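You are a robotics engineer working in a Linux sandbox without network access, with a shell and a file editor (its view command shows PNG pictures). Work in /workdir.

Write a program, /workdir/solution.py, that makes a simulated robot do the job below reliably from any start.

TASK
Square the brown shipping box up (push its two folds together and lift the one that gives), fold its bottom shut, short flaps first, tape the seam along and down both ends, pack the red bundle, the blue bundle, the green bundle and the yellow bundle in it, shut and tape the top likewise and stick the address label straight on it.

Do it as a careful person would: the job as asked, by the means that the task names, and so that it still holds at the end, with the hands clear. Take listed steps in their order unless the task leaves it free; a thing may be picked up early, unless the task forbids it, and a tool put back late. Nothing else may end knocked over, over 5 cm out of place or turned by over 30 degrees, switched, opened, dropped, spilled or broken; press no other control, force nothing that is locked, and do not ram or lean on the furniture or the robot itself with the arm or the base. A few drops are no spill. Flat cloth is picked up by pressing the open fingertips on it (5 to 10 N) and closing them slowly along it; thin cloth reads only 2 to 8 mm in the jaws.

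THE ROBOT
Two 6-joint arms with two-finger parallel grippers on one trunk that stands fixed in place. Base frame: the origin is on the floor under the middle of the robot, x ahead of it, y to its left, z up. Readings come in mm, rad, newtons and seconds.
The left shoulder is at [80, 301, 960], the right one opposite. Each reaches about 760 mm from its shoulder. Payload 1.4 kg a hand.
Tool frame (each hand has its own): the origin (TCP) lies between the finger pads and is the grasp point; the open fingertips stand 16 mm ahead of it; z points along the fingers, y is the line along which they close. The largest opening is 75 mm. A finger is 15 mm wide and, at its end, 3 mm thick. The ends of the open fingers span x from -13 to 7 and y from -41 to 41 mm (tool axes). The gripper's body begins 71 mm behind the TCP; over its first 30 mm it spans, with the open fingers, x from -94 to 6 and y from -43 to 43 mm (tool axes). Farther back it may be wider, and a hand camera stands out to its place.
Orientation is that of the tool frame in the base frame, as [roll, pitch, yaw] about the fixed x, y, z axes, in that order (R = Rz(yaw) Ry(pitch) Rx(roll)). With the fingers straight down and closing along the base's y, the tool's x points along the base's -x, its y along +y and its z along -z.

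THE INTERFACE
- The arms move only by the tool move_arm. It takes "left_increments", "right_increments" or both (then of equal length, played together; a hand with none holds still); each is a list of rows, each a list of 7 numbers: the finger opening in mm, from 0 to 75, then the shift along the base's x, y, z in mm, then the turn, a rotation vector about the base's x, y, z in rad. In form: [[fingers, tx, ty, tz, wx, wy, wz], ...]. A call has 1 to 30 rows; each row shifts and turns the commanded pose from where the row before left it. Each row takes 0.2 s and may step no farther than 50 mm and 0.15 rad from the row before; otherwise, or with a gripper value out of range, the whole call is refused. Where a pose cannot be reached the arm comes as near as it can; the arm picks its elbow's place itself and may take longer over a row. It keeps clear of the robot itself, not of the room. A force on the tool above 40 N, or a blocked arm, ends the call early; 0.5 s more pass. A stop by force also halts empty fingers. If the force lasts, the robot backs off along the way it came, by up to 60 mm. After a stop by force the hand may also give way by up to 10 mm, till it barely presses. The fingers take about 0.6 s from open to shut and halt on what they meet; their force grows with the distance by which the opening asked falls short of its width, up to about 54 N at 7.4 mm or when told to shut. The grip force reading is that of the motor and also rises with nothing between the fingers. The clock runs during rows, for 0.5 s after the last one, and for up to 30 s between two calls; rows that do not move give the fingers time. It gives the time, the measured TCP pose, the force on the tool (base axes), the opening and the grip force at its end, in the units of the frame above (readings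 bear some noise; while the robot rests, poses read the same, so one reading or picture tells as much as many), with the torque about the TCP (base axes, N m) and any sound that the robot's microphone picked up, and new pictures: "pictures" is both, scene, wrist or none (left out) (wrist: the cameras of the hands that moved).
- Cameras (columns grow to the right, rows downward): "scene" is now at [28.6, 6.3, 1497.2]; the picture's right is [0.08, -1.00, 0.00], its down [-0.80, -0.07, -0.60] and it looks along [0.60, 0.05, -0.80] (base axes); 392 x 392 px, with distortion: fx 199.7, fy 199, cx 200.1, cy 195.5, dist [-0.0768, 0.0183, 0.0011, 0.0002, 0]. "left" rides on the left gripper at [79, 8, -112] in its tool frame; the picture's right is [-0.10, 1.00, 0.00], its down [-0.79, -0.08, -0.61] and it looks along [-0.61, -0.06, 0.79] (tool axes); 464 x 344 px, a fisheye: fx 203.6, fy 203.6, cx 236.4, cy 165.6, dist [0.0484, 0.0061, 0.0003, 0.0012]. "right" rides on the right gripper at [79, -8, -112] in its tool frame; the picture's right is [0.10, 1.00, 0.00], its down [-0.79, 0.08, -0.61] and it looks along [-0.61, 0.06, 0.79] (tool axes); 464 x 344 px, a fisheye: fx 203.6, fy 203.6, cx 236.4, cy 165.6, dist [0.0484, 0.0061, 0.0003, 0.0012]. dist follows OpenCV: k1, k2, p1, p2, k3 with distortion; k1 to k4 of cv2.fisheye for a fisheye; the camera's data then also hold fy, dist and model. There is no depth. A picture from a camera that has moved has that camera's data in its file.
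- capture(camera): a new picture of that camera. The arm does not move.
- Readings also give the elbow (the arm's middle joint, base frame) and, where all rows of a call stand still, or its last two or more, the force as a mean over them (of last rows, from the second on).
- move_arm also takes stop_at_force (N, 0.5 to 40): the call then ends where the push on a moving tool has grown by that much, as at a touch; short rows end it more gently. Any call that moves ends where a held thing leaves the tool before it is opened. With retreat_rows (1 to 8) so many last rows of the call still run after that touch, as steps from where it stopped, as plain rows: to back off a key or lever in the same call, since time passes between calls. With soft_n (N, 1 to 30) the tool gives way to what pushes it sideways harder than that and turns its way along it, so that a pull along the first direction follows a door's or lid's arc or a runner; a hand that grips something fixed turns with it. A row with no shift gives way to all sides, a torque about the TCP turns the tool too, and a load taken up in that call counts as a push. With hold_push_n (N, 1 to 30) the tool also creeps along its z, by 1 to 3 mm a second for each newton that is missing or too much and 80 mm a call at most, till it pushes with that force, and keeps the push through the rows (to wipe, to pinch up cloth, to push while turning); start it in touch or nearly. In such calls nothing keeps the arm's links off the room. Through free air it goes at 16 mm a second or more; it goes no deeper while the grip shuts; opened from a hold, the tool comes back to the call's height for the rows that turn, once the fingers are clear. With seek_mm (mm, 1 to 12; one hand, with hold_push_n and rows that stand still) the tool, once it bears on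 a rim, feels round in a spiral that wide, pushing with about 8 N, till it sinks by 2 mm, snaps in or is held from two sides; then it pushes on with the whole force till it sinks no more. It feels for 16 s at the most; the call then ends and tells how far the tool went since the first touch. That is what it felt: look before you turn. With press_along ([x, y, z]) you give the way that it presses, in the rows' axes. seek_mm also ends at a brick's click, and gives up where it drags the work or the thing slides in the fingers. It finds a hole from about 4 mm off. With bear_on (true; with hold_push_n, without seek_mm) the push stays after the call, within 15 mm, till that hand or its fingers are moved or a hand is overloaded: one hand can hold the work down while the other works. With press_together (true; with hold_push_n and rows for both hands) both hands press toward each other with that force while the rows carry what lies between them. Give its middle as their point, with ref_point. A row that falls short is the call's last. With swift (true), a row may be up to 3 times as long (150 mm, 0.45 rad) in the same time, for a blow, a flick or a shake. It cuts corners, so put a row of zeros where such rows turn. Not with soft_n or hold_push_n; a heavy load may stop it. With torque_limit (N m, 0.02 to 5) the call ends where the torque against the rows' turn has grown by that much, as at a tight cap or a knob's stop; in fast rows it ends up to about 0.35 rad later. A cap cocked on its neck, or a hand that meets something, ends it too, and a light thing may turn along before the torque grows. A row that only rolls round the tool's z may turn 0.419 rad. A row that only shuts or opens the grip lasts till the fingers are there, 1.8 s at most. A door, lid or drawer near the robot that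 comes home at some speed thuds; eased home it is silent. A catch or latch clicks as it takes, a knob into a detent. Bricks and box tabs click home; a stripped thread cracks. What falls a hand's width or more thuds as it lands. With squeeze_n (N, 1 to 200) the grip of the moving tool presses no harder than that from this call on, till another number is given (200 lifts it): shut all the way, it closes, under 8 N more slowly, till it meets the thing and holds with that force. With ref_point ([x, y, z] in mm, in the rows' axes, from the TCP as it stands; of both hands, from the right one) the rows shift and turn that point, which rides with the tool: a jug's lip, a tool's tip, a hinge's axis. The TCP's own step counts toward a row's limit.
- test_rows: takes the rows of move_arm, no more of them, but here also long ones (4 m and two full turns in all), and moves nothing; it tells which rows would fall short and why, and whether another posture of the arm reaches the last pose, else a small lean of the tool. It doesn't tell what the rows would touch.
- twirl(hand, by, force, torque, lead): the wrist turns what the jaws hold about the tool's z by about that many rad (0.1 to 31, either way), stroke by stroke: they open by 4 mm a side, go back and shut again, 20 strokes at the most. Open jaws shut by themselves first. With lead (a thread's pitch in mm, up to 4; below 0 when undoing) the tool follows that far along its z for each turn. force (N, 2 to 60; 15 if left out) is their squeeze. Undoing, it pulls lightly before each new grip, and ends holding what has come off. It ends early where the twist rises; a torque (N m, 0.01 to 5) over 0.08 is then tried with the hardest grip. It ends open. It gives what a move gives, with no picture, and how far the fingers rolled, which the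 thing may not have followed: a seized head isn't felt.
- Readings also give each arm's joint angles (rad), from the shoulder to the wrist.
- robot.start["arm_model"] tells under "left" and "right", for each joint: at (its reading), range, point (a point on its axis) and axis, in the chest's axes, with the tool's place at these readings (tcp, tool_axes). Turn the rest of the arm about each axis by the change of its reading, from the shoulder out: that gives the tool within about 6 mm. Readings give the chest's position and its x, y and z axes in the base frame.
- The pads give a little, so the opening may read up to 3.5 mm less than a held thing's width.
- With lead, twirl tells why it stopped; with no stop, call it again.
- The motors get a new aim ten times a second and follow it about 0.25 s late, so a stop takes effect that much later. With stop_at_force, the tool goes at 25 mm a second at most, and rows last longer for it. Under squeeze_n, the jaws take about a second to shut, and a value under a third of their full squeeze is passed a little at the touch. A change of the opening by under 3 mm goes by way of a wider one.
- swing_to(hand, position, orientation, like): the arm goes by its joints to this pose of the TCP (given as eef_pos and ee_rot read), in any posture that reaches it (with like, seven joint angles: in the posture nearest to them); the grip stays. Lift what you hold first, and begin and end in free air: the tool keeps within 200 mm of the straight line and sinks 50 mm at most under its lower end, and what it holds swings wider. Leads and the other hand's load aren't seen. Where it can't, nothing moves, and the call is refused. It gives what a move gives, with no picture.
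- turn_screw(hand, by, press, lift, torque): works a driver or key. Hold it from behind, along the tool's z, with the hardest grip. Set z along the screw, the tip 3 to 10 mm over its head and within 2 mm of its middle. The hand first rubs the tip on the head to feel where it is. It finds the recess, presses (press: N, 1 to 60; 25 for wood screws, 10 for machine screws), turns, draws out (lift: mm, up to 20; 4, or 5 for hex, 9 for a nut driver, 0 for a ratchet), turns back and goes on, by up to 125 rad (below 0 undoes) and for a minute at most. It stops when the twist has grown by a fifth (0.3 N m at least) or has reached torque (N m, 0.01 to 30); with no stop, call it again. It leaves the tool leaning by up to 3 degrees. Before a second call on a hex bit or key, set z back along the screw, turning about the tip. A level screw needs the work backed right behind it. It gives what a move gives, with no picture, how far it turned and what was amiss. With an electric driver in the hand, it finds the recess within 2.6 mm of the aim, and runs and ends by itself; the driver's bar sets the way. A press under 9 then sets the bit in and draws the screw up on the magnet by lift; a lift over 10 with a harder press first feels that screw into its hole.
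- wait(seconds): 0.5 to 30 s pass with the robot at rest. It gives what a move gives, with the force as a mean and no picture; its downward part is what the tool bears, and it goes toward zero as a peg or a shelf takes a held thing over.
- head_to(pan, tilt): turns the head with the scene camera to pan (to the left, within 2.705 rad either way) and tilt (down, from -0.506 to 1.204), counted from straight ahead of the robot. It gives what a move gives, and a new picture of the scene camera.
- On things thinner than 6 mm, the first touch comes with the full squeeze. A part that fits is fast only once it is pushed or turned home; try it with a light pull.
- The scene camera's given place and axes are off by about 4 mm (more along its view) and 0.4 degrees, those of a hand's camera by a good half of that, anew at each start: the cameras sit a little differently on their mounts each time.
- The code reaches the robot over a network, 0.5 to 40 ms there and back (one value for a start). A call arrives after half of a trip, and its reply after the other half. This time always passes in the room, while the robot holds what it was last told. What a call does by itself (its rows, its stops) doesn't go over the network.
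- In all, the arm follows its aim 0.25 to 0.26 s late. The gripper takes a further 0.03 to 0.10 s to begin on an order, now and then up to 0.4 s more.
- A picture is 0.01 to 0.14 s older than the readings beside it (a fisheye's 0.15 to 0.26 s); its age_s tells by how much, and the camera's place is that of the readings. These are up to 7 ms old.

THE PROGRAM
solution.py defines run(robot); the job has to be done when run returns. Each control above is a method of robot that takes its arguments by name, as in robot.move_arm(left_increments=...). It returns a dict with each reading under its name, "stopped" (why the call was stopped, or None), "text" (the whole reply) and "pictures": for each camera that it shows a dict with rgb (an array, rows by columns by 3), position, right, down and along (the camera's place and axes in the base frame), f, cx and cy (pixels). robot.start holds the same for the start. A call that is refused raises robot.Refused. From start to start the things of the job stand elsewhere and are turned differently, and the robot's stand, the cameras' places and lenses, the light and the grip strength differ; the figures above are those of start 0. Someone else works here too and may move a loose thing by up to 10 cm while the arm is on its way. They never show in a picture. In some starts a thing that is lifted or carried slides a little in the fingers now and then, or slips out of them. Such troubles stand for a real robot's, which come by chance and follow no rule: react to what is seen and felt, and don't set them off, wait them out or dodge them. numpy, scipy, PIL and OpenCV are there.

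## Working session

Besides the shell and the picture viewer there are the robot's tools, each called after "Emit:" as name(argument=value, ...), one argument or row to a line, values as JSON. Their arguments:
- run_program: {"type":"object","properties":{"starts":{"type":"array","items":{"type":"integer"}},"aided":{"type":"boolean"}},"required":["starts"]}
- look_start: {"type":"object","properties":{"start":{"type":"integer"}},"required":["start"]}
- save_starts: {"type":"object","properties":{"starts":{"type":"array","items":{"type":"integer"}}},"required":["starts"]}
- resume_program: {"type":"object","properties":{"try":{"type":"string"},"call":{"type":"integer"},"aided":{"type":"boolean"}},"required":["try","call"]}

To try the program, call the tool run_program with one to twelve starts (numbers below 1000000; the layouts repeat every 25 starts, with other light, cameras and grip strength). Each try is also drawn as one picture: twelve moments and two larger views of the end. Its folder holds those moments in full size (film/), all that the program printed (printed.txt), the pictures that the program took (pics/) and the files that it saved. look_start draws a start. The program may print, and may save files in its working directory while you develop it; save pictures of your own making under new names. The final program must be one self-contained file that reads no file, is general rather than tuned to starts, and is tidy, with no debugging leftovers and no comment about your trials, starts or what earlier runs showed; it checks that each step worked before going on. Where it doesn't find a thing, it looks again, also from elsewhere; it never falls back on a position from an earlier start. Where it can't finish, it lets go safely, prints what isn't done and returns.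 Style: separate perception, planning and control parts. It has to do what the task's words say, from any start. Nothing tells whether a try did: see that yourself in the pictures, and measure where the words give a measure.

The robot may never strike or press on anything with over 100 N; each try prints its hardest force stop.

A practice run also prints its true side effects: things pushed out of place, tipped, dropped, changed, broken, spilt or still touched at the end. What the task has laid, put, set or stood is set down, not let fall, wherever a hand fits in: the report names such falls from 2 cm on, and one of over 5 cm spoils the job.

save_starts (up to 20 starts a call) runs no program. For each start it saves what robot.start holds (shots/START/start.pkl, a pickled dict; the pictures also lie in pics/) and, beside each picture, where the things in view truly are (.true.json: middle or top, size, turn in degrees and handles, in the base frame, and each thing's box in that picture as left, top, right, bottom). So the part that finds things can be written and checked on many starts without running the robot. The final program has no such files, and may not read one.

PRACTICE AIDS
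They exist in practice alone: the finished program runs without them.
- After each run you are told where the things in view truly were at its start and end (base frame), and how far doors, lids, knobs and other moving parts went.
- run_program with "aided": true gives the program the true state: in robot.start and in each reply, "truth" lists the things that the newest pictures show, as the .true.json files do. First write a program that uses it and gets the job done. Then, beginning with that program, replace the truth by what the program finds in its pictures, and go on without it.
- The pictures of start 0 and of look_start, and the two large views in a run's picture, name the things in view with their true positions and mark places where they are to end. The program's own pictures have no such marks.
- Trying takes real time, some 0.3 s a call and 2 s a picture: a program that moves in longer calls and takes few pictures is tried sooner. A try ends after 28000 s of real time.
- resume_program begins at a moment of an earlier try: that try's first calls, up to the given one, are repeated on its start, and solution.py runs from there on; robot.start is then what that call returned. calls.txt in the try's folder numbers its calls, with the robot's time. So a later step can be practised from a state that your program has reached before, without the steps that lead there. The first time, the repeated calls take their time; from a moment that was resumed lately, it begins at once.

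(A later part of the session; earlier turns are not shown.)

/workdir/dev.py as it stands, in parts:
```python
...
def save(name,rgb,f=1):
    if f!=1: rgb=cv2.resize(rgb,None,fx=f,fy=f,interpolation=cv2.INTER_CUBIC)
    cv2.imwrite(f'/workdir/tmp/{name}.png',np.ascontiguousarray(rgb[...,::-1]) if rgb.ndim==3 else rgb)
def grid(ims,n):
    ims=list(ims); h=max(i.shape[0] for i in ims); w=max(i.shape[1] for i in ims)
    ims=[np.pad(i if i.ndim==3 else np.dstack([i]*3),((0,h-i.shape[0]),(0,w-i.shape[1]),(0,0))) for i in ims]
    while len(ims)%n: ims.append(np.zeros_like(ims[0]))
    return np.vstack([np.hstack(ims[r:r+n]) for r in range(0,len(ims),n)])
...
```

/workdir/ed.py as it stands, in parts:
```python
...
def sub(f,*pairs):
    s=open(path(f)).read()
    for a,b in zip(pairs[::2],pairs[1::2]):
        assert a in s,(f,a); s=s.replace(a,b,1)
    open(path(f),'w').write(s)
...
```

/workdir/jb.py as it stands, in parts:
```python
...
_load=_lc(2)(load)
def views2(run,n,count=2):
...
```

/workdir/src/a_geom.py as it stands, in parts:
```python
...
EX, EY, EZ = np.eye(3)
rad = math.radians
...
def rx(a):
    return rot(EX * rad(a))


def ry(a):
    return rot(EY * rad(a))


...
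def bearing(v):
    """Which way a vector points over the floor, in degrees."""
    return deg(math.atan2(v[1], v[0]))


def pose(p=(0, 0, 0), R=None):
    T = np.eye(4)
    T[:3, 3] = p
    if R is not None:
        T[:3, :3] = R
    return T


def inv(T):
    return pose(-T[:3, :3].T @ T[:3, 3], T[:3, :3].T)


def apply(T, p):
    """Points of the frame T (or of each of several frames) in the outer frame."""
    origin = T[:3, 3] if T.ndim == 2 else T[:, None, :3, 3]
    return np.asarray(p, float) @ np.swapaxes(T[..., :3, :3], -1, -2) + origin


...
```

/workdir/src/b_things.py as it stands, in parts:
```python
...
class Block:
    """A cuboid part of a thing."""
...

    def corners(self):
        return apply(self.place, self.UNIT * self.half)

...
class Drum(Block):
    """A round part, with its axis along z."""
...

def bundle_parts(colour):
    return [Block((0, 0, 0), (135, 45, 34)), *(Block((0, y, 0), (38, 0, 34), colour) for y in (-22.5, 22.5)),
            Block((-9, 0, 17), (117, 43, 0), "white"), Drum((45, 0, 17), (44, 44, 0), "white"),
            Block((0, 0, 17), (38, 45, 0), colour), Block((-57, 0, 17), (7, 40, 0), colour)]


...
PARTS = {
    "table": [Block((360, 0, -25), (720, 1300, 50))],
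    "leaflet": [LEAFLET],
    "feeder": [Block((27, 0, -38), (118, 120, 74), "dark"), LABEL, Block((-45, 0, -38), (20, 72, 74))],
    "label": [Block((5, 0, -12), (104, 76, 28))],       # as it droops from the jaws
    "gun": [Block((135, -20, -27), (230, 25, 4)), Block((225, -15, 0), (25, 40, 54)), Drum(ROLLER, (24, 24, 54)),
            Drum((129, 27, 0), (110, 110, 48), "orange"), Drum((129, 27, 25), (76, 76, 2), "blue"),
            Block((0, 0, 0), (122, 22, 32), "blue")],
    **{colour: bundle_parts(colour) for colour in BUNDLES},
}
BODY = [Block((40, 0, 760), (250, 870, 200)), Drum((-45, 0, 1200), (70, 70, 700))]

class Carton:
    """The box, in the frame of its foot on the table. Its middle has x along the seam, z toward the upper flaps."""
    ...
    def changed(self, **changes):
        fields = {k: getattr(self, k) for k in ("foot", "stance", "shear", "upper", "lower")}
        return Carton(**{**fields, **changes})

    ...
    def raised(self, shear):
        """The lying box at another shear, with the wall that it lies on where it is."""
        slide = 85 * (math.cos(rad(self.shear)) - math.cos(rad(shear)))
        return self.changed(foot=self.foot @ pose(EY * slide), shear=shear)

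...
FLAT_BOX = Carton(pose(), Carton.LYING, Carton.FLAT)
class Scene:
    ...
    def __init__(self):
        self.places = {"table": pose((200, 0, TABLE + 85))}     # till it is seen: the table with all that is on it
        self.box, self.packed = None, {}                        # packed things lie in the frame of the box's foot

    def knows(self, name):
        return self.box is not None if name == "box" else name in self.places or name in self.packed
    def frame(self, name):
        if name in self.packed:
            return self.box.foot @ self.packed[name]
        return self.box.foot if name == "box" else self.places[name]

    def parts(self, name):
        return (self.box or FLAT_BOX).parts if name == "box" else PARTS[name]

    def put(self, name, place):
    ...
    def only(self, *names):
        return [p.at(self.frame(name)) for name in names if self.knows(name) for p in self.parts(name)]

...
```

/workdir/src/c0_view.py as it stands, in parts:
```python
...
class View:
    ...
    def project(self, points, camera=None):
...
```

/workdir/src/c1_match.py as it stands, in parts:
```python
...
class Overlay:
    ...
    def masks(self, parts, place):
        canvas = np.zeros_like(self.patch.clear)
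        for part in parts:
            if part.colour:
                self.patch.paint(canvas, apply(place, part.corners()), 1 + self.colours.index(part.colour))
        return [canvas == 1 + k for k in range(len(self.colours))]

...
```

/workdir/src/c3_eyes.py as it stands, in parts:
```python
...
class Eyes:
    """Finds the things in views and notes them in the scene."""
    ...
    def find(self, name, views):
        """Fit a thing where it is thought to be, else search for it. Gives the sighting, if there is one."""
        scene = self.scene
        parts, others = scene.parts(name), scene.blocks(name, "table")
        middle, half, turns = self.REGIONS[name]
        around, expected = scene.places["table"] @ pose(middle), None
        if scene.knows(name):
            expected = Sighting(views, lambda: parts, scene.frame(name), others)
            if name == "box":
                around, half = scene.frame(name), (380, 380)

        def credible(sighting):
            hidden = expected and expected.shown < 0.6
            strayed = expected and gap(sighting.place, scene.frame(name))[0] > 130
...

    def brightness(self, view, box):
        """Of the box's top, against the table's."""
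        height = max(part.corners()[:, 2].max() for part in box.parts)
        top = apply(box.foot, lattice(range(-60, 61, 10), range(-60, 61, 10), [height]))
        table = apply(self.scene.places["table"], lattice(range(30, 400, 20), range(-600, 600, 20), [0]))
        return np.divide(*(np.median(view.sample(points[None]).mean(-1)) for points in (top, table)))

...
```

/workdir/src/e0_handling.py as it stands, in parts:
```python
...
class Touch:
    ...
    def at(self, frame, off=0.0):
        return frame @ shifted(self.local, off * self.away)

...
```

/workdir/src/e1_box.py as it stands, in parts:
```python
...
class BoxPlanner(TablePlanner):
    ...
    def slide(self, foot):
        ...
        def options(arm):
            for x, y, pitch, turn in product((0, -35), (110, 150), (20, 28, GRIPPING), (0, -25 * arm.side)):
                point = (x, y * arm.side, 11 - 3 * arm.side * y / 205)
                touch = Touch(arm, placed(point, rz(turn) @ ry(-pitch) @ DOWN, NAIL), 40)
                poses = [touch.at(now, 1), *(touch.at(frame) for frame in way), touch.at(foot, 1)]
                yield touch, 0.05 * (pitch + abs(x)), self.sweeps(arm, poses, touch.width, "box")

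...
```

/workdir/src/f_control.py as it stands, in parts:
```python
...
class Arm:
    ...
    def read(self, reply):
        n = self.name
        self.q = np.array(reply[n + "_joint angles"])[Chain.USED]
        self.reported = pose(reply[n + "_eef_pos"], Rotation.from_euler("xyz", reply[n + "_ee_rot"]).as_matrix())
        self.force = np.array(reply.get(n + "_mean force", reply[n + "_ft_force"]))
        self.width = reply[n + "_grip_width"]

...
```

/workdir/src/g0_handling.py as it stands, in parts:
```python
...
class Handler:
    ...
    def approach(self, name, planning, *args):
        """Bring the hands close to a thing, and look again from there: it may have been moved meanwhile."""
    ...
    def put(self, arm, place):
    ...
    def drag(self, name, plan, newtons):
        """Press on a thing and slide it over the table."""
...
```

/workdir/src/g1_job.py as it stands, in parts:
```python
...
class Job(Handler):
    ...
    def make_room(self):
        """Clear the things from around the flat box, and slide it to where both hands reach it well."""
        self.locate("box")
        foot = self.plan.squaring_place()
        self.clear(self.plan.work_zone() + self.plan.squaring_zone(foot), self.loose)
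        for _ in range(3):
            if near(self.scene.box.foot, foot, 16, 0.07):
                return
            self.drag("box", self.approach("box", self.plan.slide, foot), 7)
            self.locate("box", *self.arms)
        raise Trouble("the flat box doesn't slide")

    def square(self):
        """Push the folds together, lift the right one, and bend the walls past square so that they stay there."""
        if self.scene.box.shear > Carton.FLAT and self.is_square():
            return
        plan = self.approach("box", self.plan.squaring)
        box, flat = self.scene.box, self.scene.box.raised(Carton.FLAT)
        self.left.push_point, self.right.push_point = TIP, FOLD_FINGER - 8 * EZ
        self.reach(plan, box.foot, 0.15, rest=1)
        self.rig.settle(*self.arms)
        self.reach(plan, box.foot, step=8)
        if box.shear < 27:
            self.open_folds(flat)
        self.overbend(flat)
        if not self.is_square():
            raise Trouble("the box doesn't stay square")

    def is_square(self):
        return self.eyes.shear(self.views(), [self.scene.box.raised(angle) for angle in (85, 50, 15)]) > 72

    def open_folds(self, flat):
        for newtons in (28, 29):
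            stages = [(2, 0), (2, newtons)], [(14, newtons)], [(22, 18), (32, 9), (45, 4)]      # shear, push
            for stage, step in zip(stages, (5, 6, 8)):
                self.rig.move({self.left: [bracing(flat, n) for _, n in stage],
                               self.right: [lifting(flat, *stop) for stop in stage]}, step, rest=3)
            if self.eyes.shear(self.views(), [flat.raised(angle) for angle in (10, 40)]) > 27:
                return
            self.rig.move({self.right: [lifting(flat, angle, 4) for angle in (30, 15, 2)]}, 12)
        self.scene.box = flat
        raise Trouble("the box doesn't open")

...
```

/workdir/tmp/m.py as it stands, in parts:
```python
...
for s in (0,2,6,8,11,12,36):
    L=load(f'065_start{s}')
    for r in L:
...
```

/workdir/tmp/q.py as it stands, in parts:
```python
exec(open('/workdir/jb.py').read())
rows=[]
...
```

Emit:
run_program(
  starts=[104,30,77,55,80],
  aided=true,
)

```text
start 104: the program ran to its end; ended at 143 s after 115 calls; force stops 0; side effects: ct is still touched; ct right is still touched; picture: runs/070_start104/film.png
truly, at the start (base frame, mm): red bundle middle [454.0, 350.0, 757.0], turned 14.0 degrees; brown shipping box inside top [445.0, 159.0, 828.0], turned -88.0 degrees; blue bundle middle [510.0, 534.0, 757.0], turned 108.0 degrees; green bundle middle [744.0, 361.0, 757.0], turned 179.0 degrees; yellow bundle middle [689.0, 492.0, 757.0], turned -36.0 degrees; address label middle [548.0, -399.0, 815.0], turned -100.0 degrees; brown shipping box back bottom flap middle [403.0, -13.0, 752.0], turned to 0.0 degrees (shut 90.0, open 0.0); brown shipping box front bottom flap middle [396.0, 157.0, 742.0], turned to 0.0 degrees (shut 90.0, open 0.0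); brown shipping box left bottom flap middle [398.0, 192.0, 749.0], turned to 0.0 degrees (shut 90.0, open 0.0); brown shipping box back wall middle [496.0, -9.0, 752.0], turned to 178.0 degrees (shut 90.0, open 0.0); brown shipping box left wall middle [488.0, 195.0, 749.0], turned to 2.0 degrees (shut 90.0, open 0.0); brown shipping box back top flap middle [590.0, -6.0, 752.0], turned to 0.0 degrees (shut 90.0, open 0.0); brown shipping box left top flap middle [578.0, 199.0, 749.0], turned to 0.0 degrees (shut 90.0, open 0.0); blue tape gun middle [571.0, -214.0, 769.0], turned -1.0 degrees
truly, at the end (base frame, mm): brown shipping box middle [466.0, 86.0, 742.0], turned -89.0 degrees; red bundle middle [567.0, 395.0, 757.0], turned -20.0 degrees; brown shipping box inside top [421.0, 85.0, 828.0], turned -89.0 degrees; blue bundle middle [510.0, 534.0, 757.0], turned 108.0 degrees; green bundle middle [744.0, 361.0, 757.0], turned 179.0 degrees; yellow bundle middle [689.0, 492.0, 757.0], turned -36.0 degrees; address label middle [548.0, -399.0, 815.0], turned -100.0 degrees; brown shipping box right wall middle [469.0, -98.0, 800.0], turned to 42.4 degrees (shut 90.0, open 0.0); brown shipping box left wall middle [465.0, 145.0, 802.0], turned to 42.4 degrees (shut 90.0, open 0.0); brown shipping box back wall middle [468.0, -39.0, 860.0], turned to 137.6 degrees (shut 90.0, open 0.0); brown shipping box right bottom flap middle [379.0, -99.0, 799.0], turned to -0.0 degrees (shut 90.0, open 0.0); brown shipping box back bottom flap middle [374.0, -41.0, 860.0], turned to 0.0 degrees (shut 90.0, open 0.0); brown shipping box left bottom flap middle [375.0, 143.0, 802.0], turned to 0.0 degrees (shut 90.0, open 0.0); brown shipping box right top flap middle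 [559.0, -96.0, 799.0], turned to -0.0 degrees (shut 90.0, open 0.0); brown shipping box left top flap middle [555.0, 146.0, 802.0], turned to 0.0 degrees (shut 90.0, open 0.0); brown shipping box back top flap middle [562.0, -38.0, 860.0], turned to 0.0 degrees (shut 90.0, open 0.0)
truly, parts that move: brown shipping box back bottom flap turns from 90 (shut) to 0 (open) degrees: 0 at the start, 0 to 0 on the way, 0 at the end; brown shipping box front bottom flap turns from 90 (shut) to 0 (open) degrees: 0 at the start, 0 to 0.1 on the way, 0.1 at the end; brown shipping box left bottom flap turns from 90 (shut) to 0 (open) degrees: 0 at the start, 0 to 0 on the way, 0 at the end; brown shipping box back wall turns from 90 (shut) to 0 (open) degrees: 178 at the start, 137.6 to 178 on the way, 137.6 at the end; brown shipping box left wall turns from 90 (shut) to 0 (open) degrees: 2 at the start, 2 to 42.4 on the way, 42.4 at the end; brown shipping box back top flap turns from 90 (shut) to 0 (open) degrees: 0 at the start, 0 to 0 on the way, 0 at the end; brown shipping box left top flap turns from 90 (shut) to 0 (open) degrees: 0 at the start, 0 to 0 on the way, 0 at the end; brown shipping box front top flap turns from 90 (shut) to 0 (open) degrees: 0 at the start, 0 to 0.1 on the way, 0.1 at the end

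start 30: the program ran to its end; ended at 173 s after 135 calls; force stops 0; side effects: ct is still touched; ct right is still touched; picture: runs/070_start30/film.png
truly, at the start (base frame, mm): brown shipping box middle [345.0, 127.0, 742.0], turned -87.0 degrees; red bundle middle [381.0, 362.0, 757.0], turned 18.0 degrees; brown shipping box inside top [300.0, 124.0, 828.0], turned -87.0 degrees; blue bundle middle [339.0, 519.0, 757.0], turned 68.0 degrees; green bundle middle [563.0, 322.0, 757.0], turned -127.0 degrees; yellow bundle middle [517.0, 492.0, 757.0], turned -91.0 degrees; address label middle [290.0, -396.0, 815.0], turned -84.0 degrees; brown shipping box back bottom flap middle [260.0, -48.0, 752.0], turned to 0.0 degrees (shut 90.0, open 0.0); brown shipping box back wall middle [354.0, -43.0, 752.0], turned to 178.0 degrees (shut 90.0, open 0.0); brown shipping box front bottom flap middle [251.0, 121.0, 742.0], turned to 0.0 degrees (shut 90.0, open 0.0); brown shipping box left bottom flap middle [253.0, 157.0, 749.0], turned to 0.0 degrees (shut 90.0, open 0.0); brown shipping box left wall middle [343.0, 162.0, 749.0], turned to 2.0 degrees (shut 90.0, open 0.0); brown shipping box back top flap middle [448.0, -38.0, 752.0], turned to 0.0 degrees (shut 90.0, open 0.0); brown shipping box front top flap middle [438.0, 132.0, 742.0], turned to 0.0 degrees (shut 90.0, open 0.0); brown shipping box left top flap middle [432.0, 167.0, 749.0], turned to 0.0 degrees (shut 90.0, open 0.0); blue tape gun middle [421.0, -229.0, 769.0], turned 7.0 degrees
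truly, at the end (base frame, mm): red bundle middle [454.0, 626.0, 757.0], turned 39.0 degrees; brown shipping box inside top [396.0, 71.0, 828.0], turned -90.0 degrees; blue bundle middle [339.0, 519.0, 757.0], turned 68.0 degrees; green bundle middle [563.0, 337.0, 757.0], turned 154.0 degrees; yellow bundle middle [517.0, 492.0, 757.0], turned -91.0 degrees; address label middle [290.0, -396.0, 815.0], turned -84.0 degrees; brown shipping box right wall middle [440.0, -114.0, 799.0], turned to 42.0 degrees (shut 90.0, open 0.0); brown shipping box left wall middle [441.0, 129.0, 802.0], turned to 42.0 degrees (shut 90.0, open 0.0); brown shipping box back wall middle [440.0, -55.0, 859.0], turned to 138.0 degrees (shut 90.0, open 0.0); brown shipping box right bottom flap middle [350.0, -113.0, 799.0], turned to -0.0 degrees (shut 90.0, open 0.0); brown shipping box left bottom flap middle [351.0, 130.0, 802.0], turned to 0.0 degrees (shut 90.0, open 0.0); brown shipping box back bottom flap middle [346.0, -55.0, 859.0], turned to 0.0 degrees (shut 90.0, open 0.0); brown shipping box right top flap middle [530.0, -114.0, 799.0], turned to -0.0 degrees (shut 90.0, open 0.0); brown shipping box left top flap middle [531.0, 129.0, 802.0], turned to 0.0 degrees (shut 90.0, open 0.0); brown shipping box back top flap middle [534.0, -56.0, 859.0], turned to 0.0 degrees (shut 90.0, open 0.0); brown shipping box front bottom flap middle [347.0, 71.0, 742.0], turned to 0.1 degrees (shut 90.0, open 0.0)
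truly, parts that move: brown shipping box back bottom flap turns from 90 (shut) to 0 (open) degrees: 0 at the start, 0 to 0 on the way, 0 at the end; brown shipping box back wall turns from 90 (shut) to 0 (open) degrees: 178 at the start, 138 to 178 on the way, 138 at the end; brown shipping box front bottom flap turns from 90 (shut) to 0 (open) degrees: 0 at the start, 0 to 0.1 on the way, 0.1 at the end; brown shipping box left bottom flap turns from 90 (shut) to 0 (open) degrees: 0 at the start, 0 to 0 on the way, 0 at the end; brown shipping box left wall turns from 90 (shut) to 0 (open) degrees: 2 at the start, 2 to 42 on the way, 42 at the end; brown shipping box back top flap turns from 90 (shut) to 0 (open) degrees: 0 at the start, 0 to 0 on the way, 0 at the end; brown shipping box front top flap turns from 90 (shut) to 0 (open) degrees: 0 at the start, 0 to 0.1 on the way, 0.1 at the end; brown shipping box left top flap turns from 90 (shut) to 0 (open) degrees: 0 at the start, 0 to 0 on the way, 0 at the end

start 77: the program ran to its end; ended at 169 s after 133 calls; force stops 0; side effects: ct is still touched; ct right is still touched; ct back is still touched; ct left is still touched; picture: runs/070_start77/film.png
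truly, at the start (base frame, mm): red bundle middle [523.0, 386.0, 757.0], turned -17.0 degrees; brown shipping box inside top [391.0, 93.0, 828.0], turned -97.0 degrees; blue bundle middle [322.0, 364.0, 757.0], turned 124.0 degrees; green bundle middle [534.0, 267.0, 757.0], turned 179.0 degrees; yellow bundle middle [424.0, 489.0, 757.0], turned 170.0 degrees; address label middle [500.0, -427.0, 815.0], turned -103.0 degrees; brown shipping box back bottom flap middle [322.0, -70.0, 752.0], turned to 0.0 degrees (shut 90.0, open 0.0); brown shipping box front bottom flap middle [342.0, 98.0, 742.0], turned to 0.0 degrees (shut 90.0, open 0.0); brown shipping box back wall middle [416.0, -81.0, 752.0], turned to 178.0 degrees (shut 90.0, open 0.0); brown shipping box left bottom flap middle [350.0, 133.0, 749.0], turned to 0.0 degrees (shut 90.0, open 0.0); brown shipping box left wall middle [439.0, 123.0, 749.0], turned to 2.0 degrees (shut 90.0, open 0.0); brown shipping box back top flap middle [509.0, -92.0, 752.0], turned to 0.0 degrees (shut 90.0, open 0.0); brown shipping box front top flap middle [528.0, 77.0, 742.0], turned to 0.0 degrees (shut 90.0, open 0.0); brown shipping box left top flap middle [528.0, 112.0, 749.0], turned to 0.0 degrees (shut 90.0, open 0.0); blue tape gun middle [436.0, -279.0, 769.0], turned -1.0 degrees
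truly, at the end (base frame, mm): brown shipping box middle [436.0, 72.0, 742.0], turned -90.0 degrees; red bundle middle [523.0, 386.0, 757.0], turned -17.0 degrees; brown shipping box inside top [392.0, 72.0, 828.0], turned -90.0 degrees; blue bundle middle [469.0, 580.0, 757.0], turned -177.0 degrees; green bundle middle [351.0, 406.0, 757.0], turned -159.0 degrees; yellow bundle middle [424.0, 489.0, 757.0], turned 170.0 degrees; address label middle [500.0, -427.0, 815.0], turned -103.0 degrees; brown shipping box right wall middle [436.0, -111.0, 801.0], turned to 43.7 degrees (shut 90.0, open 0.0); brown shipping box left wall middle [436.0, 132.0, 804.0], turned to 43.7 degrees (shut 90.0, open 0.0); brown shipping box back wall middle [436.0, -51.0, 863.0], turned to 136.3 degrees (shut 90.0, open 0.0); brown shipping box right bottom flap middle [346.0, -111.0, 801.0], turned to -0.0 degrees (shut 90.0, open 0.0); brown shipping box left bottom flap middle [346.0, 132.0, 804.0], turned to 0.0 degrees (shut 90.0, open 0.0); brown shipping box back bottom flap middle [342.0, -51.0, 863.0], turned to 0.0 degrees (shut 90.0, open 0.0); brown shipping box right top flap middle [526.0, -111.0, 801.0], turned to 0.0 degrees (shut 90.0, open 0.0); brown shipping box left top flap middle [526.0, 132.0, 804.0], turned to 0.0 degrees (shut 90.0, open 0.0); brown shipping box back top flap middle [530.0, -51.0, 863.0], turned to 0.0 degrees (shut 90.0, open 0.0)
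truly, parts that move: brown shipping box back bottom flap turns from 90 (shut) to 0 (open) degrees: 0 at the start, 0 to 0 on the way, 0 at the end; brown shipping box front bottom flap turns from 90 (shut) to 0 (open) degrees: 0 at the start, 0 to 0.1 on the way, 0.1 at the end; brown shipping box back wall turns from 90 (shut) to 0 (open) degrees: 178 at the start, 136.3 to 178 on the way, 136.3 at the end; brown shipping box left bottom flap turns from 90 (shut) to 0 (open) degrees: 0 at the start, 0 to 0 on the way, 0 at the end; brown shipping box left wall turns from 90 (shut) to 0 (open) degrees: 2 at the start, 2 to 43.7 on the way, 43.7 at the end; brown shipping box back top flap turns from 90 (shut) to 0 (open) degrees: 0 at the start, 0 to 0 on the way, 0 at the end; brown shipping box front top flap turns from 90 (shut) to 0 (open) degrees: 0 at the start, 0 to 0.1 on the way, 0.1 at the end; brown shipping box left top flap turns from 90 (shut) to 0 (open) degrees: 0 at the start, 0 to 0 on the way, 0 at the end

start 55: the program ran to its end; ended at 185 s after 152 calls; force stops 0; side effects: ct is still touched; ct right is still touched; ct back is still touched; ct left is still touched; picture: runs/070_start55/film.png
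truly, at the start (base frame, mm): brown shipping box middle [345.0, 127.0, 742.0], turned -87.0 degrees; red bundle middle [381.0, 362.0, 757.0], turned 18.0 degrees; brown shipping box inside top [300.0, 124.0, 828.0], turned -87.0 degrees; blue bundle middle [339.0, 519.0, 757.0], turned 68.0 degrees; green bundle middle [563.0, 322.0, 757.0], turned -127.0 degrees; yellow bundle middle [517.0, 492.0, 757.0], turned -91.0 degrees; address label middle [290.0, -396.0, 815.0], turned -84.0 degrees; brown shipping box back bottom flap middle [260.0, -48.0, 752.0], turned to 0.0 degrees (shut 90.0, open 0.0); brown shipping box back wall middle [354.0, -43.0, 752.0], turned to 178.0 degrees (shut 90.0, open 0.0); brown shipping box front bottom flap middle [251.0, 121.0, 742.0], turned to 0.0 degrees (shut 90.0, open 0.0); brown shipping box left bottom flap middle [253.0, 157.0, 749.0], turned to 0.0 degrees (shut 90.0, open 0.0); brown shipping box left wall middle [343.0, 162.0, 749.0], turned to 2.0 degrees (shut 90.0, open 0.0); brown shipping box back top flap middle [448.0, -38.0, 752.0], turned to 0.0 degrees (shut 90.0, open 0.0); brown shipping box front top flap middle [438.0, 132.0, 742.0], turned to 0.0 degrees (shut 90.0, open 0.0); brown shipping box left top flap middle [432.0, 167.0, 749.0], turned to 0.0 degrees (shut 90.0, open 0.0); blue tape gun middle [421.0, -229.0, 769.0], turned 7.0 degrees
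truly, at the end (base frame, mm): red bundle middle [280.0, 626.0, 757.0], turned 27.0 degrees; brown shipping box inside top [411.0, 62.0, 828.0], turned -94.0 degrees; blue bundle middle [339.0, 519.0, 757.0], turned 68.0 degrees; green bundle middle [569.0, 326.0, 757.0], turned 155.0 degrees; yellow bundle middle [517.0, 492.0, 757.0], turned -91.0 degrees; address label middle [290.0, -396.0, 815.0], turned -84.0 degrees; brown shipping box right wall middle [444.0, -122.0, 802.0], turned to 44.6 degrees (shut 90.0, open 0.0); brown shipping box left wall middle [460.0, 120.0, 805.0], turned to 44.6 degrees (shut 90.0, open 0.0); brown shipping box back wall middle [448.0, -61.0, 865.0], turned to 135.4 degrees (shut 90.0, open 0.0); brown shipping box right bottom flap middle [354.0, -116.0, 802.0], turned to -0.0 degrees (shut 90.0, open 0.0); brown shipping box left bottom flap middle [370.0, 126.0, 805.0], turned to 0.0 degrees (shut 90.0, open 0.0); brown shipping box back bottom flap middle [354.0, -55.0, 865.0], turned to 0.0 degrees (shut 90.0, open 0.0); brown shipping box right top flap middle [534.0, -128.0, 802.0], turned to -0.0 degrees (shut 90.0, open 0.0); brown shipping box left top flap middle [549.0, 114.0, 805.0], turned to 0.0 degrees (shut 90.0, open 0.0); brown shipping box back top flap middle [542.0, -67.0, 865.0], turned to 0.0 degrees (shut 90.0, open 0.0); brown shipping box front bottom flap middle [362.0, 65.0, 742.0], turned to 0.0 degrees (shut 90.0, open 0.0)
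truly, parts that move: brown shipping box back bottom flap turns from 90 (shut) to 0 (open) degrees: 0 at the start, 0 to 0 on the way, 0 at the end; brown shipping box back wall turns from 90 (shut) to 0 (open) degrees: 178 at the start, 135.4 to 178 on the way, 135.4 at the end; brown shipping box front bottom flap turns from 90 (shut) to 0 (open) degrees: 0 at the start, 0 to 0 on the way, 0 at the end; brown shipping box left bottom flap turns from 90 (shut) to 0 (open) degrees: 0 at the start, 0 to 0 on the way, 0 at the end; brown shipping box left wall turns from 90 (shut) to 0 (open) degrees: 2 at the start, 2 to 44.6 on the way, 44.6 at the end; brown shipping box back top flap turns from 90 (shut) to 0 (open) degrees: 0 at the start, 0 to 0 on the way, 0 at the end; brown shipping box front top flap turns from 90 (shut) to 0 (open) degrees: 0 at the start, 0 to 0.1 on the way, 0.1 at the end; brown shipping box left top flap turns from 90 (shut) to 0 (open) degrees: 0 at the start, 0 to 0 on the way, 0 at the end

start 80: the program ran to its end; ended at 170 s after 135 calls; force stops 0; side effects: ct is still touched; ct right is still touched; picture: runs/070_start80/film.png
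truly, at the start (base frame, mm): brown shipping box middle [345.0, 127.0, 742.0], turned -87.0 degrees; red bundle middle [381.0, 362.0, 757.0], turned 18.0 degrees; brown shipping box inside top [300.0, 124.0, 828.0], turned -87.0 degrees; blue bundle middle [339.0, 519.0, 757.0], turned 68.0 degrees; green bundle middle [563.0, 322.0, 757.0], turned -127.0 degrees; yellow bundle middle [517.0, 492.0, 757.0], turned -91.0 degrees; address label middle [290.0, -396.0, 815.0], turned -84.0 degrees; brown shipping box back bottom flap middle [260.0, -48.0, 752.0], turned to 0.0 degrees (shut 90.0, open 0.0); brown shipping box back wall middle [354.0, -43.0, 752.0], turned to 178.0 degrees (shut 90.0, open 0.0); brown shipping box front bottom flap middle [251.0, 121.0, 742.0], turned to 0.0 degrees (shut 90.0, open 0.0); brown shipping box left bottom flap middle [253.0, 157.0, 749.0], turned to 0.0 degrees (shut 90.0, open 0.0); brown shipping box left wall middle [343.0, 162.0, 749.0], turned to 2.0 degrees (shut 90.0, open 0.0); brown shipping box back top flap middle [448.0, -38.0, 752.0], turned to 0.0 degrees (shut 90.0, open 0.0); brown shipping box front top flap middle [438.0, 132.0, 742.0], turned to 0.0 degrees (shut 90.0, open 0.0); brown shipping box left top flap middle [432.0, 167.0, 749.0], turned to 0.0 degrees (shut 90.0, open 0.0); blue tape gun middle [421.0, -229.0, 769.0], turned 7.0 degrees
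truly, at the end (base frame, mm): red bundle middle [456.0, 622.0, 757.0], turned 38.0 degrees; brown shipping box inside top [405.0, 68.0, 828.0], turned -93.0 degrees; blue bundle middle [339.0, 519.0, 757.0], turned 68.0 degrees; green bundle middle [566.0, 334.0, 757.0], turned 154.0 degrees; yellow bundle middle [517.0, 492.0, 757.0], turned -91.0 degrees; address label middle [290.0, -396.0, 815.0], turned -84.0 degrees; brown shipping box right wall middle [440.0, -119.0, 799.0], turned to 41.7 degrees (shut 90.0, open 0.0); brown shipping box left wall middle [453.0, 123.0, 802.0], turned to 41.7 degrees (shut 90.0, open 0.0); brown shipping box back wall middle [443.0, -61.0, 859.0], turned to 138.3 degrees (shut 90.0, open 0.0); brown shipping box right bottom flap middle [350.0, -114.0, 799.0], turned to -0.0 degrees (shut 90.0, open 0.0); brown shipping box left bottom flap middle [363.0, 128.0, 802.0], turned to 0.0 degrees (shut 90.0, open 0.0); brown shipping box back bottom flap middle [349.0, -56.0, 859.0], turned to 0.0 degrees (shut 90.0, open 0.0); brown shipping box right top flap middle [530.0, -124.0, 799.0], turned to -0.0 degrees (shut 90.0, open 0.0); brown shipping box left top flap middle [543.0, 118.0, 802.0], turned to 0.0 degrees (shut 90.0, open 0.0); brown shipping box back top flap middle [537.0, -66.0, 859.0], turned to 0.0 degrees (shut 90.0, open 0.0); brown shipping box front bottom flap middle [356.0, 70.0, 742.0], turned to 0.1 degrees (shut 90.0, open 0.0)
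truly, parts that move: brown shipping box back bottom flap turns from 90 (shut) to 0 (open) degrees: 0 at the start, 0 to 0 on the way, 0 at the end; brown shipping box back wall turns from 90 (shut) to 0 (open) degrees: 178 at the start, 138.3 to 178 on the way, 138.3 at the end; brown shipping box front bottom flap turns from 90 (shut) to 0 (open) degrees: 0 at the start, 0 to 0.1 on the way, 0.1 at the end; brown shipping box left bottom flap turns from 90 (shut) to 0 (open) degrees: 0 at the start, 0 to 0 on the way, 0 at the end; brown shipping box left wall turns from 90 (shut) to 0 (open) degrees: 2 at the start, 2 to 41.7 on the way, 41.7 at the end; brown shipping box back top flap turns from 90 (shut) to 0 (open) degrees: 0 at the start, 0 to 0 on the way, 0 at the end; brown shipping box front top flap turns from 90 (shut) to 0 (open) degrees: 0 at the start, 0 to 0.1 on the way, 0 at the end; brown shipping box left top flap turns from 90 (shut) to 0 (open) degrees: 0 at the start, 0 to 0 on the way, 0 at the end
```

```bash
cd /workdir && grep -h "^(2, 0)" runs/070*/out.txt | sed 's/\[[^]]*\]//g'
```

```text
(2, 0) 2.0  | (2, 22) 2.0  | (2, 28) 2.0  | (4, 28) 4.1  | (6, 28) 6.7  | (9, 24) 10.5  | (14, 17) 15.7  | (22, 11) 22.4  | (32, 7) 30.7  | (45, 4) 42.4  | 
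(2, 0) 2.0  | (2, 22) 2.0  | (2, 28) 2.0  | (4, 28) 3.1  | (6, 28) 6.4  | (9, 24) 10.2  | (14, 17) 14.5  | (22, 11) 21.8  | (32, 7) 30.9  | (45, 4) 42.0  | 
(2, 0) 2.0  | (2, 22) 2.0  | (2, 28) 2.0  | (4, 28) 2.8  | (6, 28) 6.1  | (9, 24) 9.2  | (14, 17) 14.8  | (22, 11) 21.7  | (32, 7) 30.1  | (45, 4) 44.6  | 
(2, 0) 2.0  | (2, 22) 2.0  | (2, 28) 2.0  | (4, 28) 2.3  | (6, 28) 5.5  | (9, 24) 8.9  | (14, 17) 14.7  | (22, 11) 22.0  | (32, 7) 30.3  | (45, 4) 43.7  | 
(2, 0) 2.0  | (2, 22) 2.0  | (2, 28) 2.0  | (4, 28) 3.4  | (6, 28) 6.7  | (9, 24) 10.2  | (14, 17) 14.4  | (22, 11) 22.1  | (32, 7) 30.0  | (45, 4) 41.7  | 
```

```bash
cd /workdir
cat ed.py jb.py; cat > tmp/e.py <<'E'
exec(open('/workdir/ed.py').read())
sub('g1','''        for newtons in (28, 29):
            stages = [(2, 0), (2, newtons)], [(14, newtons)], [(22, 18), (32, 9), (45, 4)]      # shear, push
            for stage, step in zip(stages, (5, 6, 8)):
''','''        """The creases give only to a hard push. It has to ease as they do, or the box would snap open."""
        for giving in (7, 11):
            stages = [(2, 0), (2, 28)], [(giving, 28)], [(15, 17), (22, 11), (32, 7), (45, 4)]      # shear, push
            for stage, step in zip(stages, (5, 4, 7)):
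''','''        if self.scene.box.shear > Carton.FLAT and self.is_square():
            return
''','''        if self.scene.box.shear > Carton.FLAT:
            if self.is_square():
                return
            self.make_room()
''','''        if box.shear < 27:
''','''        if box.shear < 27:
            self.scene.box = flat.raised(15)
''','''            self.drag("box", self.approach("box", self.plan.slide, foot), 7)
''','''            self.drag("box", self.approach("box", self.plan.slide, foot), 7)
            self.scene.box = self.scene.box.changed(shear=min(self.scene.box.shear, 10))    # the hands flatten it
''')
sub('e1','''NAIL), 40)
''','''NAIL), 40)
                touch.away[2] += 170 * math.sin(rad(self.scene.box.shear - Carton.FLAT))
''')
sub('b_','''BODY = [''','''GUN_STANCES = [pose(EZ * (height - 29), ry(pitch) @ rx(roll))      # as it should lie, and as it may after a fall
               for roll, pitch, height in ((0, 0, 29), (180, 0, 29), (-90, -22, 33), (-90, 44, 164), (90, -6, 18))]
BODY = [''','''        self.box, self.packed = None, {}                        # packed things lie in the frame of the box's foot
''','''        self.box, self.packed = None, {}                        # packed things lie in the frame of the box's foot
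        self.gun_stance = 0                                     # which of its stances, or None if that isn't known
''','''        return (self.box or FLAT_BOX).parts if name == "box" else PARTS[name]
''','''        return (self.box or FLAT_BOX).parts if name == "box" else [p.at(self.stance(name)) for p in PARTS[name]]

    def stance(self, name):
        """A thing's own frame in the level one that is kept for it."""
        return GUN_STANCES[self.gun_stance or 0] if name == "gun" else pose()
''')
sub('c3','''        scene = self.scene
        parts, others = scene.parts(name)''','''        scene = self.scene
        if name == "gun" and scene.gun_stance is None:
            return self.find_fallen_gun(views)
        parts, others = scene.parts(name)''','''    def brightness(''','''    def find_fallen_gun(self, views):
        scene, found = self.scene, {}
        for scene.gun_stance in range(len(GUN_STANCES)):
            scene.places.pop("gun", None)
            if sighting := self.find("gun", views):
                found[scene.gun_stance] = sighting
        scene.gun_stance = max(found, key=lambda stance: found[stance].worth, default=None)
        if found:
            scene.put("gun", found[scene.gun_stance].place)
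        return found.get(scene.gun_stance)

    def brightness(''')
E
python3 tmp/e.py
```

```text
import glob
def path(f): return glob.glob('/workdir/src/'+f+'*')[0] if '/' not in f else '/workdir/'+f
def sub(f,*pairs):
    s=open(path(f)).read()
    for a,b in zip(pairs[::2],pairs[1::2]):
        assert a in s,(f,a); s=s.replace(a,b,1)
    open(path(f),'w').write(s)
def span(f,a,b,new):
    """replace from a up to (not including) b"""
    s=open(path(f)).read(); i=s.index(a); j=s.index(b,i+1) if b else len(s); open(path(f),'w').write(s[:i]+new+s[j:])
def method(f,name,new):
    """replace a def (any indentation)"""
    import re
    s=open(path(f)).read(); m=re.search(r'^( *)def '+name+r'\(',s,re.M); e=re.compile(r'\n+(?= {0,%d}\S)|\n*\Z'%len(m[1])).search(s,m.end())
    open(path(f),'w').write(s[:m.start()]+new.strip('\n')+s[e.start():])
import sys; sys.argv=['x']; __name__='x'
exec(open('/workdir/fake.py').read())
def jobat(run,call):
    f=Fake(); job=Job(f); f.rig=job.rig; restore(job,run,call); return job
def why(sc,n=3,k=-1):
    opts=FAILED[k]; rank=sorted(((min(min(s.reach(),s.room()) for s in sw),n) for n,(_,_,sw) in enumerate(opts[:300])),reverse=True)
    for v,n in rank[:n]:
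        m,s=min(enumerate(opts[n][2]),key=lambda s:min(s[1].reach(),s[1].room())); print(f'    {s.arm.name} opt{n} sweep{m} {v:.0f} '+culprit(s,sc))
from functools import lru_cache as _lc
_load=_lc(2)(load)
def views2(run,n,count=2):
    L=_load(run); job=jobat(run,n-1); out=[]
    st=rich(pickle.loads([r for r in L if r['n']==n-1][0]['state']))
    for r in [r for r in L if r['n']<=n and r['pictures']][-count:]:
        (c,p),=r['pictures'].items(); v=View(p,c)
        for a in job.arms: a.__dict__.update(st[a.name]); a.read([x for x in L if x['n']<=n and 'left_eef_pos' in x][-1])
        if c=='scene': v.pose=v.nominal@st['head']
        else: a=job.rig.arms[c]; v.pose=a.pose@inv(a.reported)@v.pose@a.mount
        for a in job.arms: v.hide(*a.outline(a.q))
        out.append(v)
    job.scene.__dict__.update(st['scene'])
    return job,out
```

```bash
cd /workdir && cat > tmp/e.py <<'E'
exec(open('/workdir/ed.py').read())
sub('b_','''    def corners(self):
''','''    def shows_from(self, eye):
        return bool(self.colour)

    def corners(self):
''','''def bundle_parts(''','''class Disc(Drum):
    """A round face, which shows only from its z side."""

    def shows_from(self, eye):
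        return apply(inv(self.place), eye)[2] > 0


def bundle_parts(''','''Drum((129, 27, 25), (76, 76, 2), "blue"),
            Block((0, 0, 0), (122, 22, 32), "blue")],''','''Disc((129, 27, 25), (76, 76, 2), "blue"),
            Disc(pose((129, 39, -25), rx(180)), (52, 52, 2), "blue"), Block((0, 0, 0), (122, 22, 32), "blue")],''')
sub('c1','''        canvas = np.zeros_like(self.patch.clear)
        for part in parts:
            if part.colour:
''','''        canvas, eye = np.zeros_like(self.patch.clear), apply(inv(place) @ self.patch.frame, self.patch.eye)
        for part in parts:
            if part.shows_from(eye):
''')
E
python3 tmp/e.py; cat > fallen.py <<'E'
# fallen.py : stance fits of dropped guns
exec(open('/workdir/jb.py').read())
import time
cases=[(f'065_start{s}',None) for s in (0,2,6,8,11,12,36)]+[('064_start86',263),('063_start60',195),('064_start60',634)]
if os.environ.get('C'): cases=[(c.split(':')[0],int(c.split(':')[1])) for c in os.environ['C'].split()]
ims=[]; Eyes.SURE['gun']=0.1
for run,after in cases:
    L=_load(run); n=[r['n'] for r in L if r.get('tag')=='fallen'][0] if after is None else [r['n'] for r in L if r['n']>after and 'scene' in r['pictures']][0]
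    job,vs=views2(run,n,1); sc=job.scene; o=[]; t=time.time()
    for sc.gun_stance in range(5):
        sc.places.pop('gun',None); s=job.eyes.find('gun',vs); o.append('%.2f'%s.worth if s else ' -- ')
    t=time.time()-t
    sc.gun_stance=None; s=job.eyes.find('gun',vs); T=[x for r in L if n<=r['n']<n+12 for x in r.get('truth') or [] if 'gun' in x['name']]
    G=sc.frame('gun')@sc.stance('gun')
    print(run,n,*o,'|',sc.gun_stance,G[:3,3].round(),round(bearing(G[:3,0])),'|',T and (T[0]['handles'],T[0]['yaw'],T[0]['tilt']),'%.0fs'%t)
    v=vs[0]; u=v.project(apply(G,(100,0,0))); k=7
    im=cv2.warpAffine(v.rgb,np.float32([[1/k,0,u[0]-240/k],[0,1/k,u[1]-200/k]]),(480,400),flags=cv2.INTER_CUBIC|cv2.WARP_INVERSE_MAP)
    for p in sc.only('gun'): cv2.polylines(im,[cv2.convexHull(((v.project(p.corners())-u)*k+(240,200)).astype(np.int32))],True,(0,255,0))
    ims.append(im)
save('a',grid(ims,4),0.75)
E
python3 fallen.py
```

```text
Traceback (most recent call last):
  File "/workdir/fallen.py", line 14, in <module>
    G=sc.frame('gun')@sc.stance('gun')
      ~~~~~~~~^^^^^^^
  File "/workdir/src/b_things.py", line 157, in frame
    return self.box.foot if name == "box" else self.places[name]
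                                               ~~~~~~~~~~~^^^^^^
KeyError: 'gun'
```

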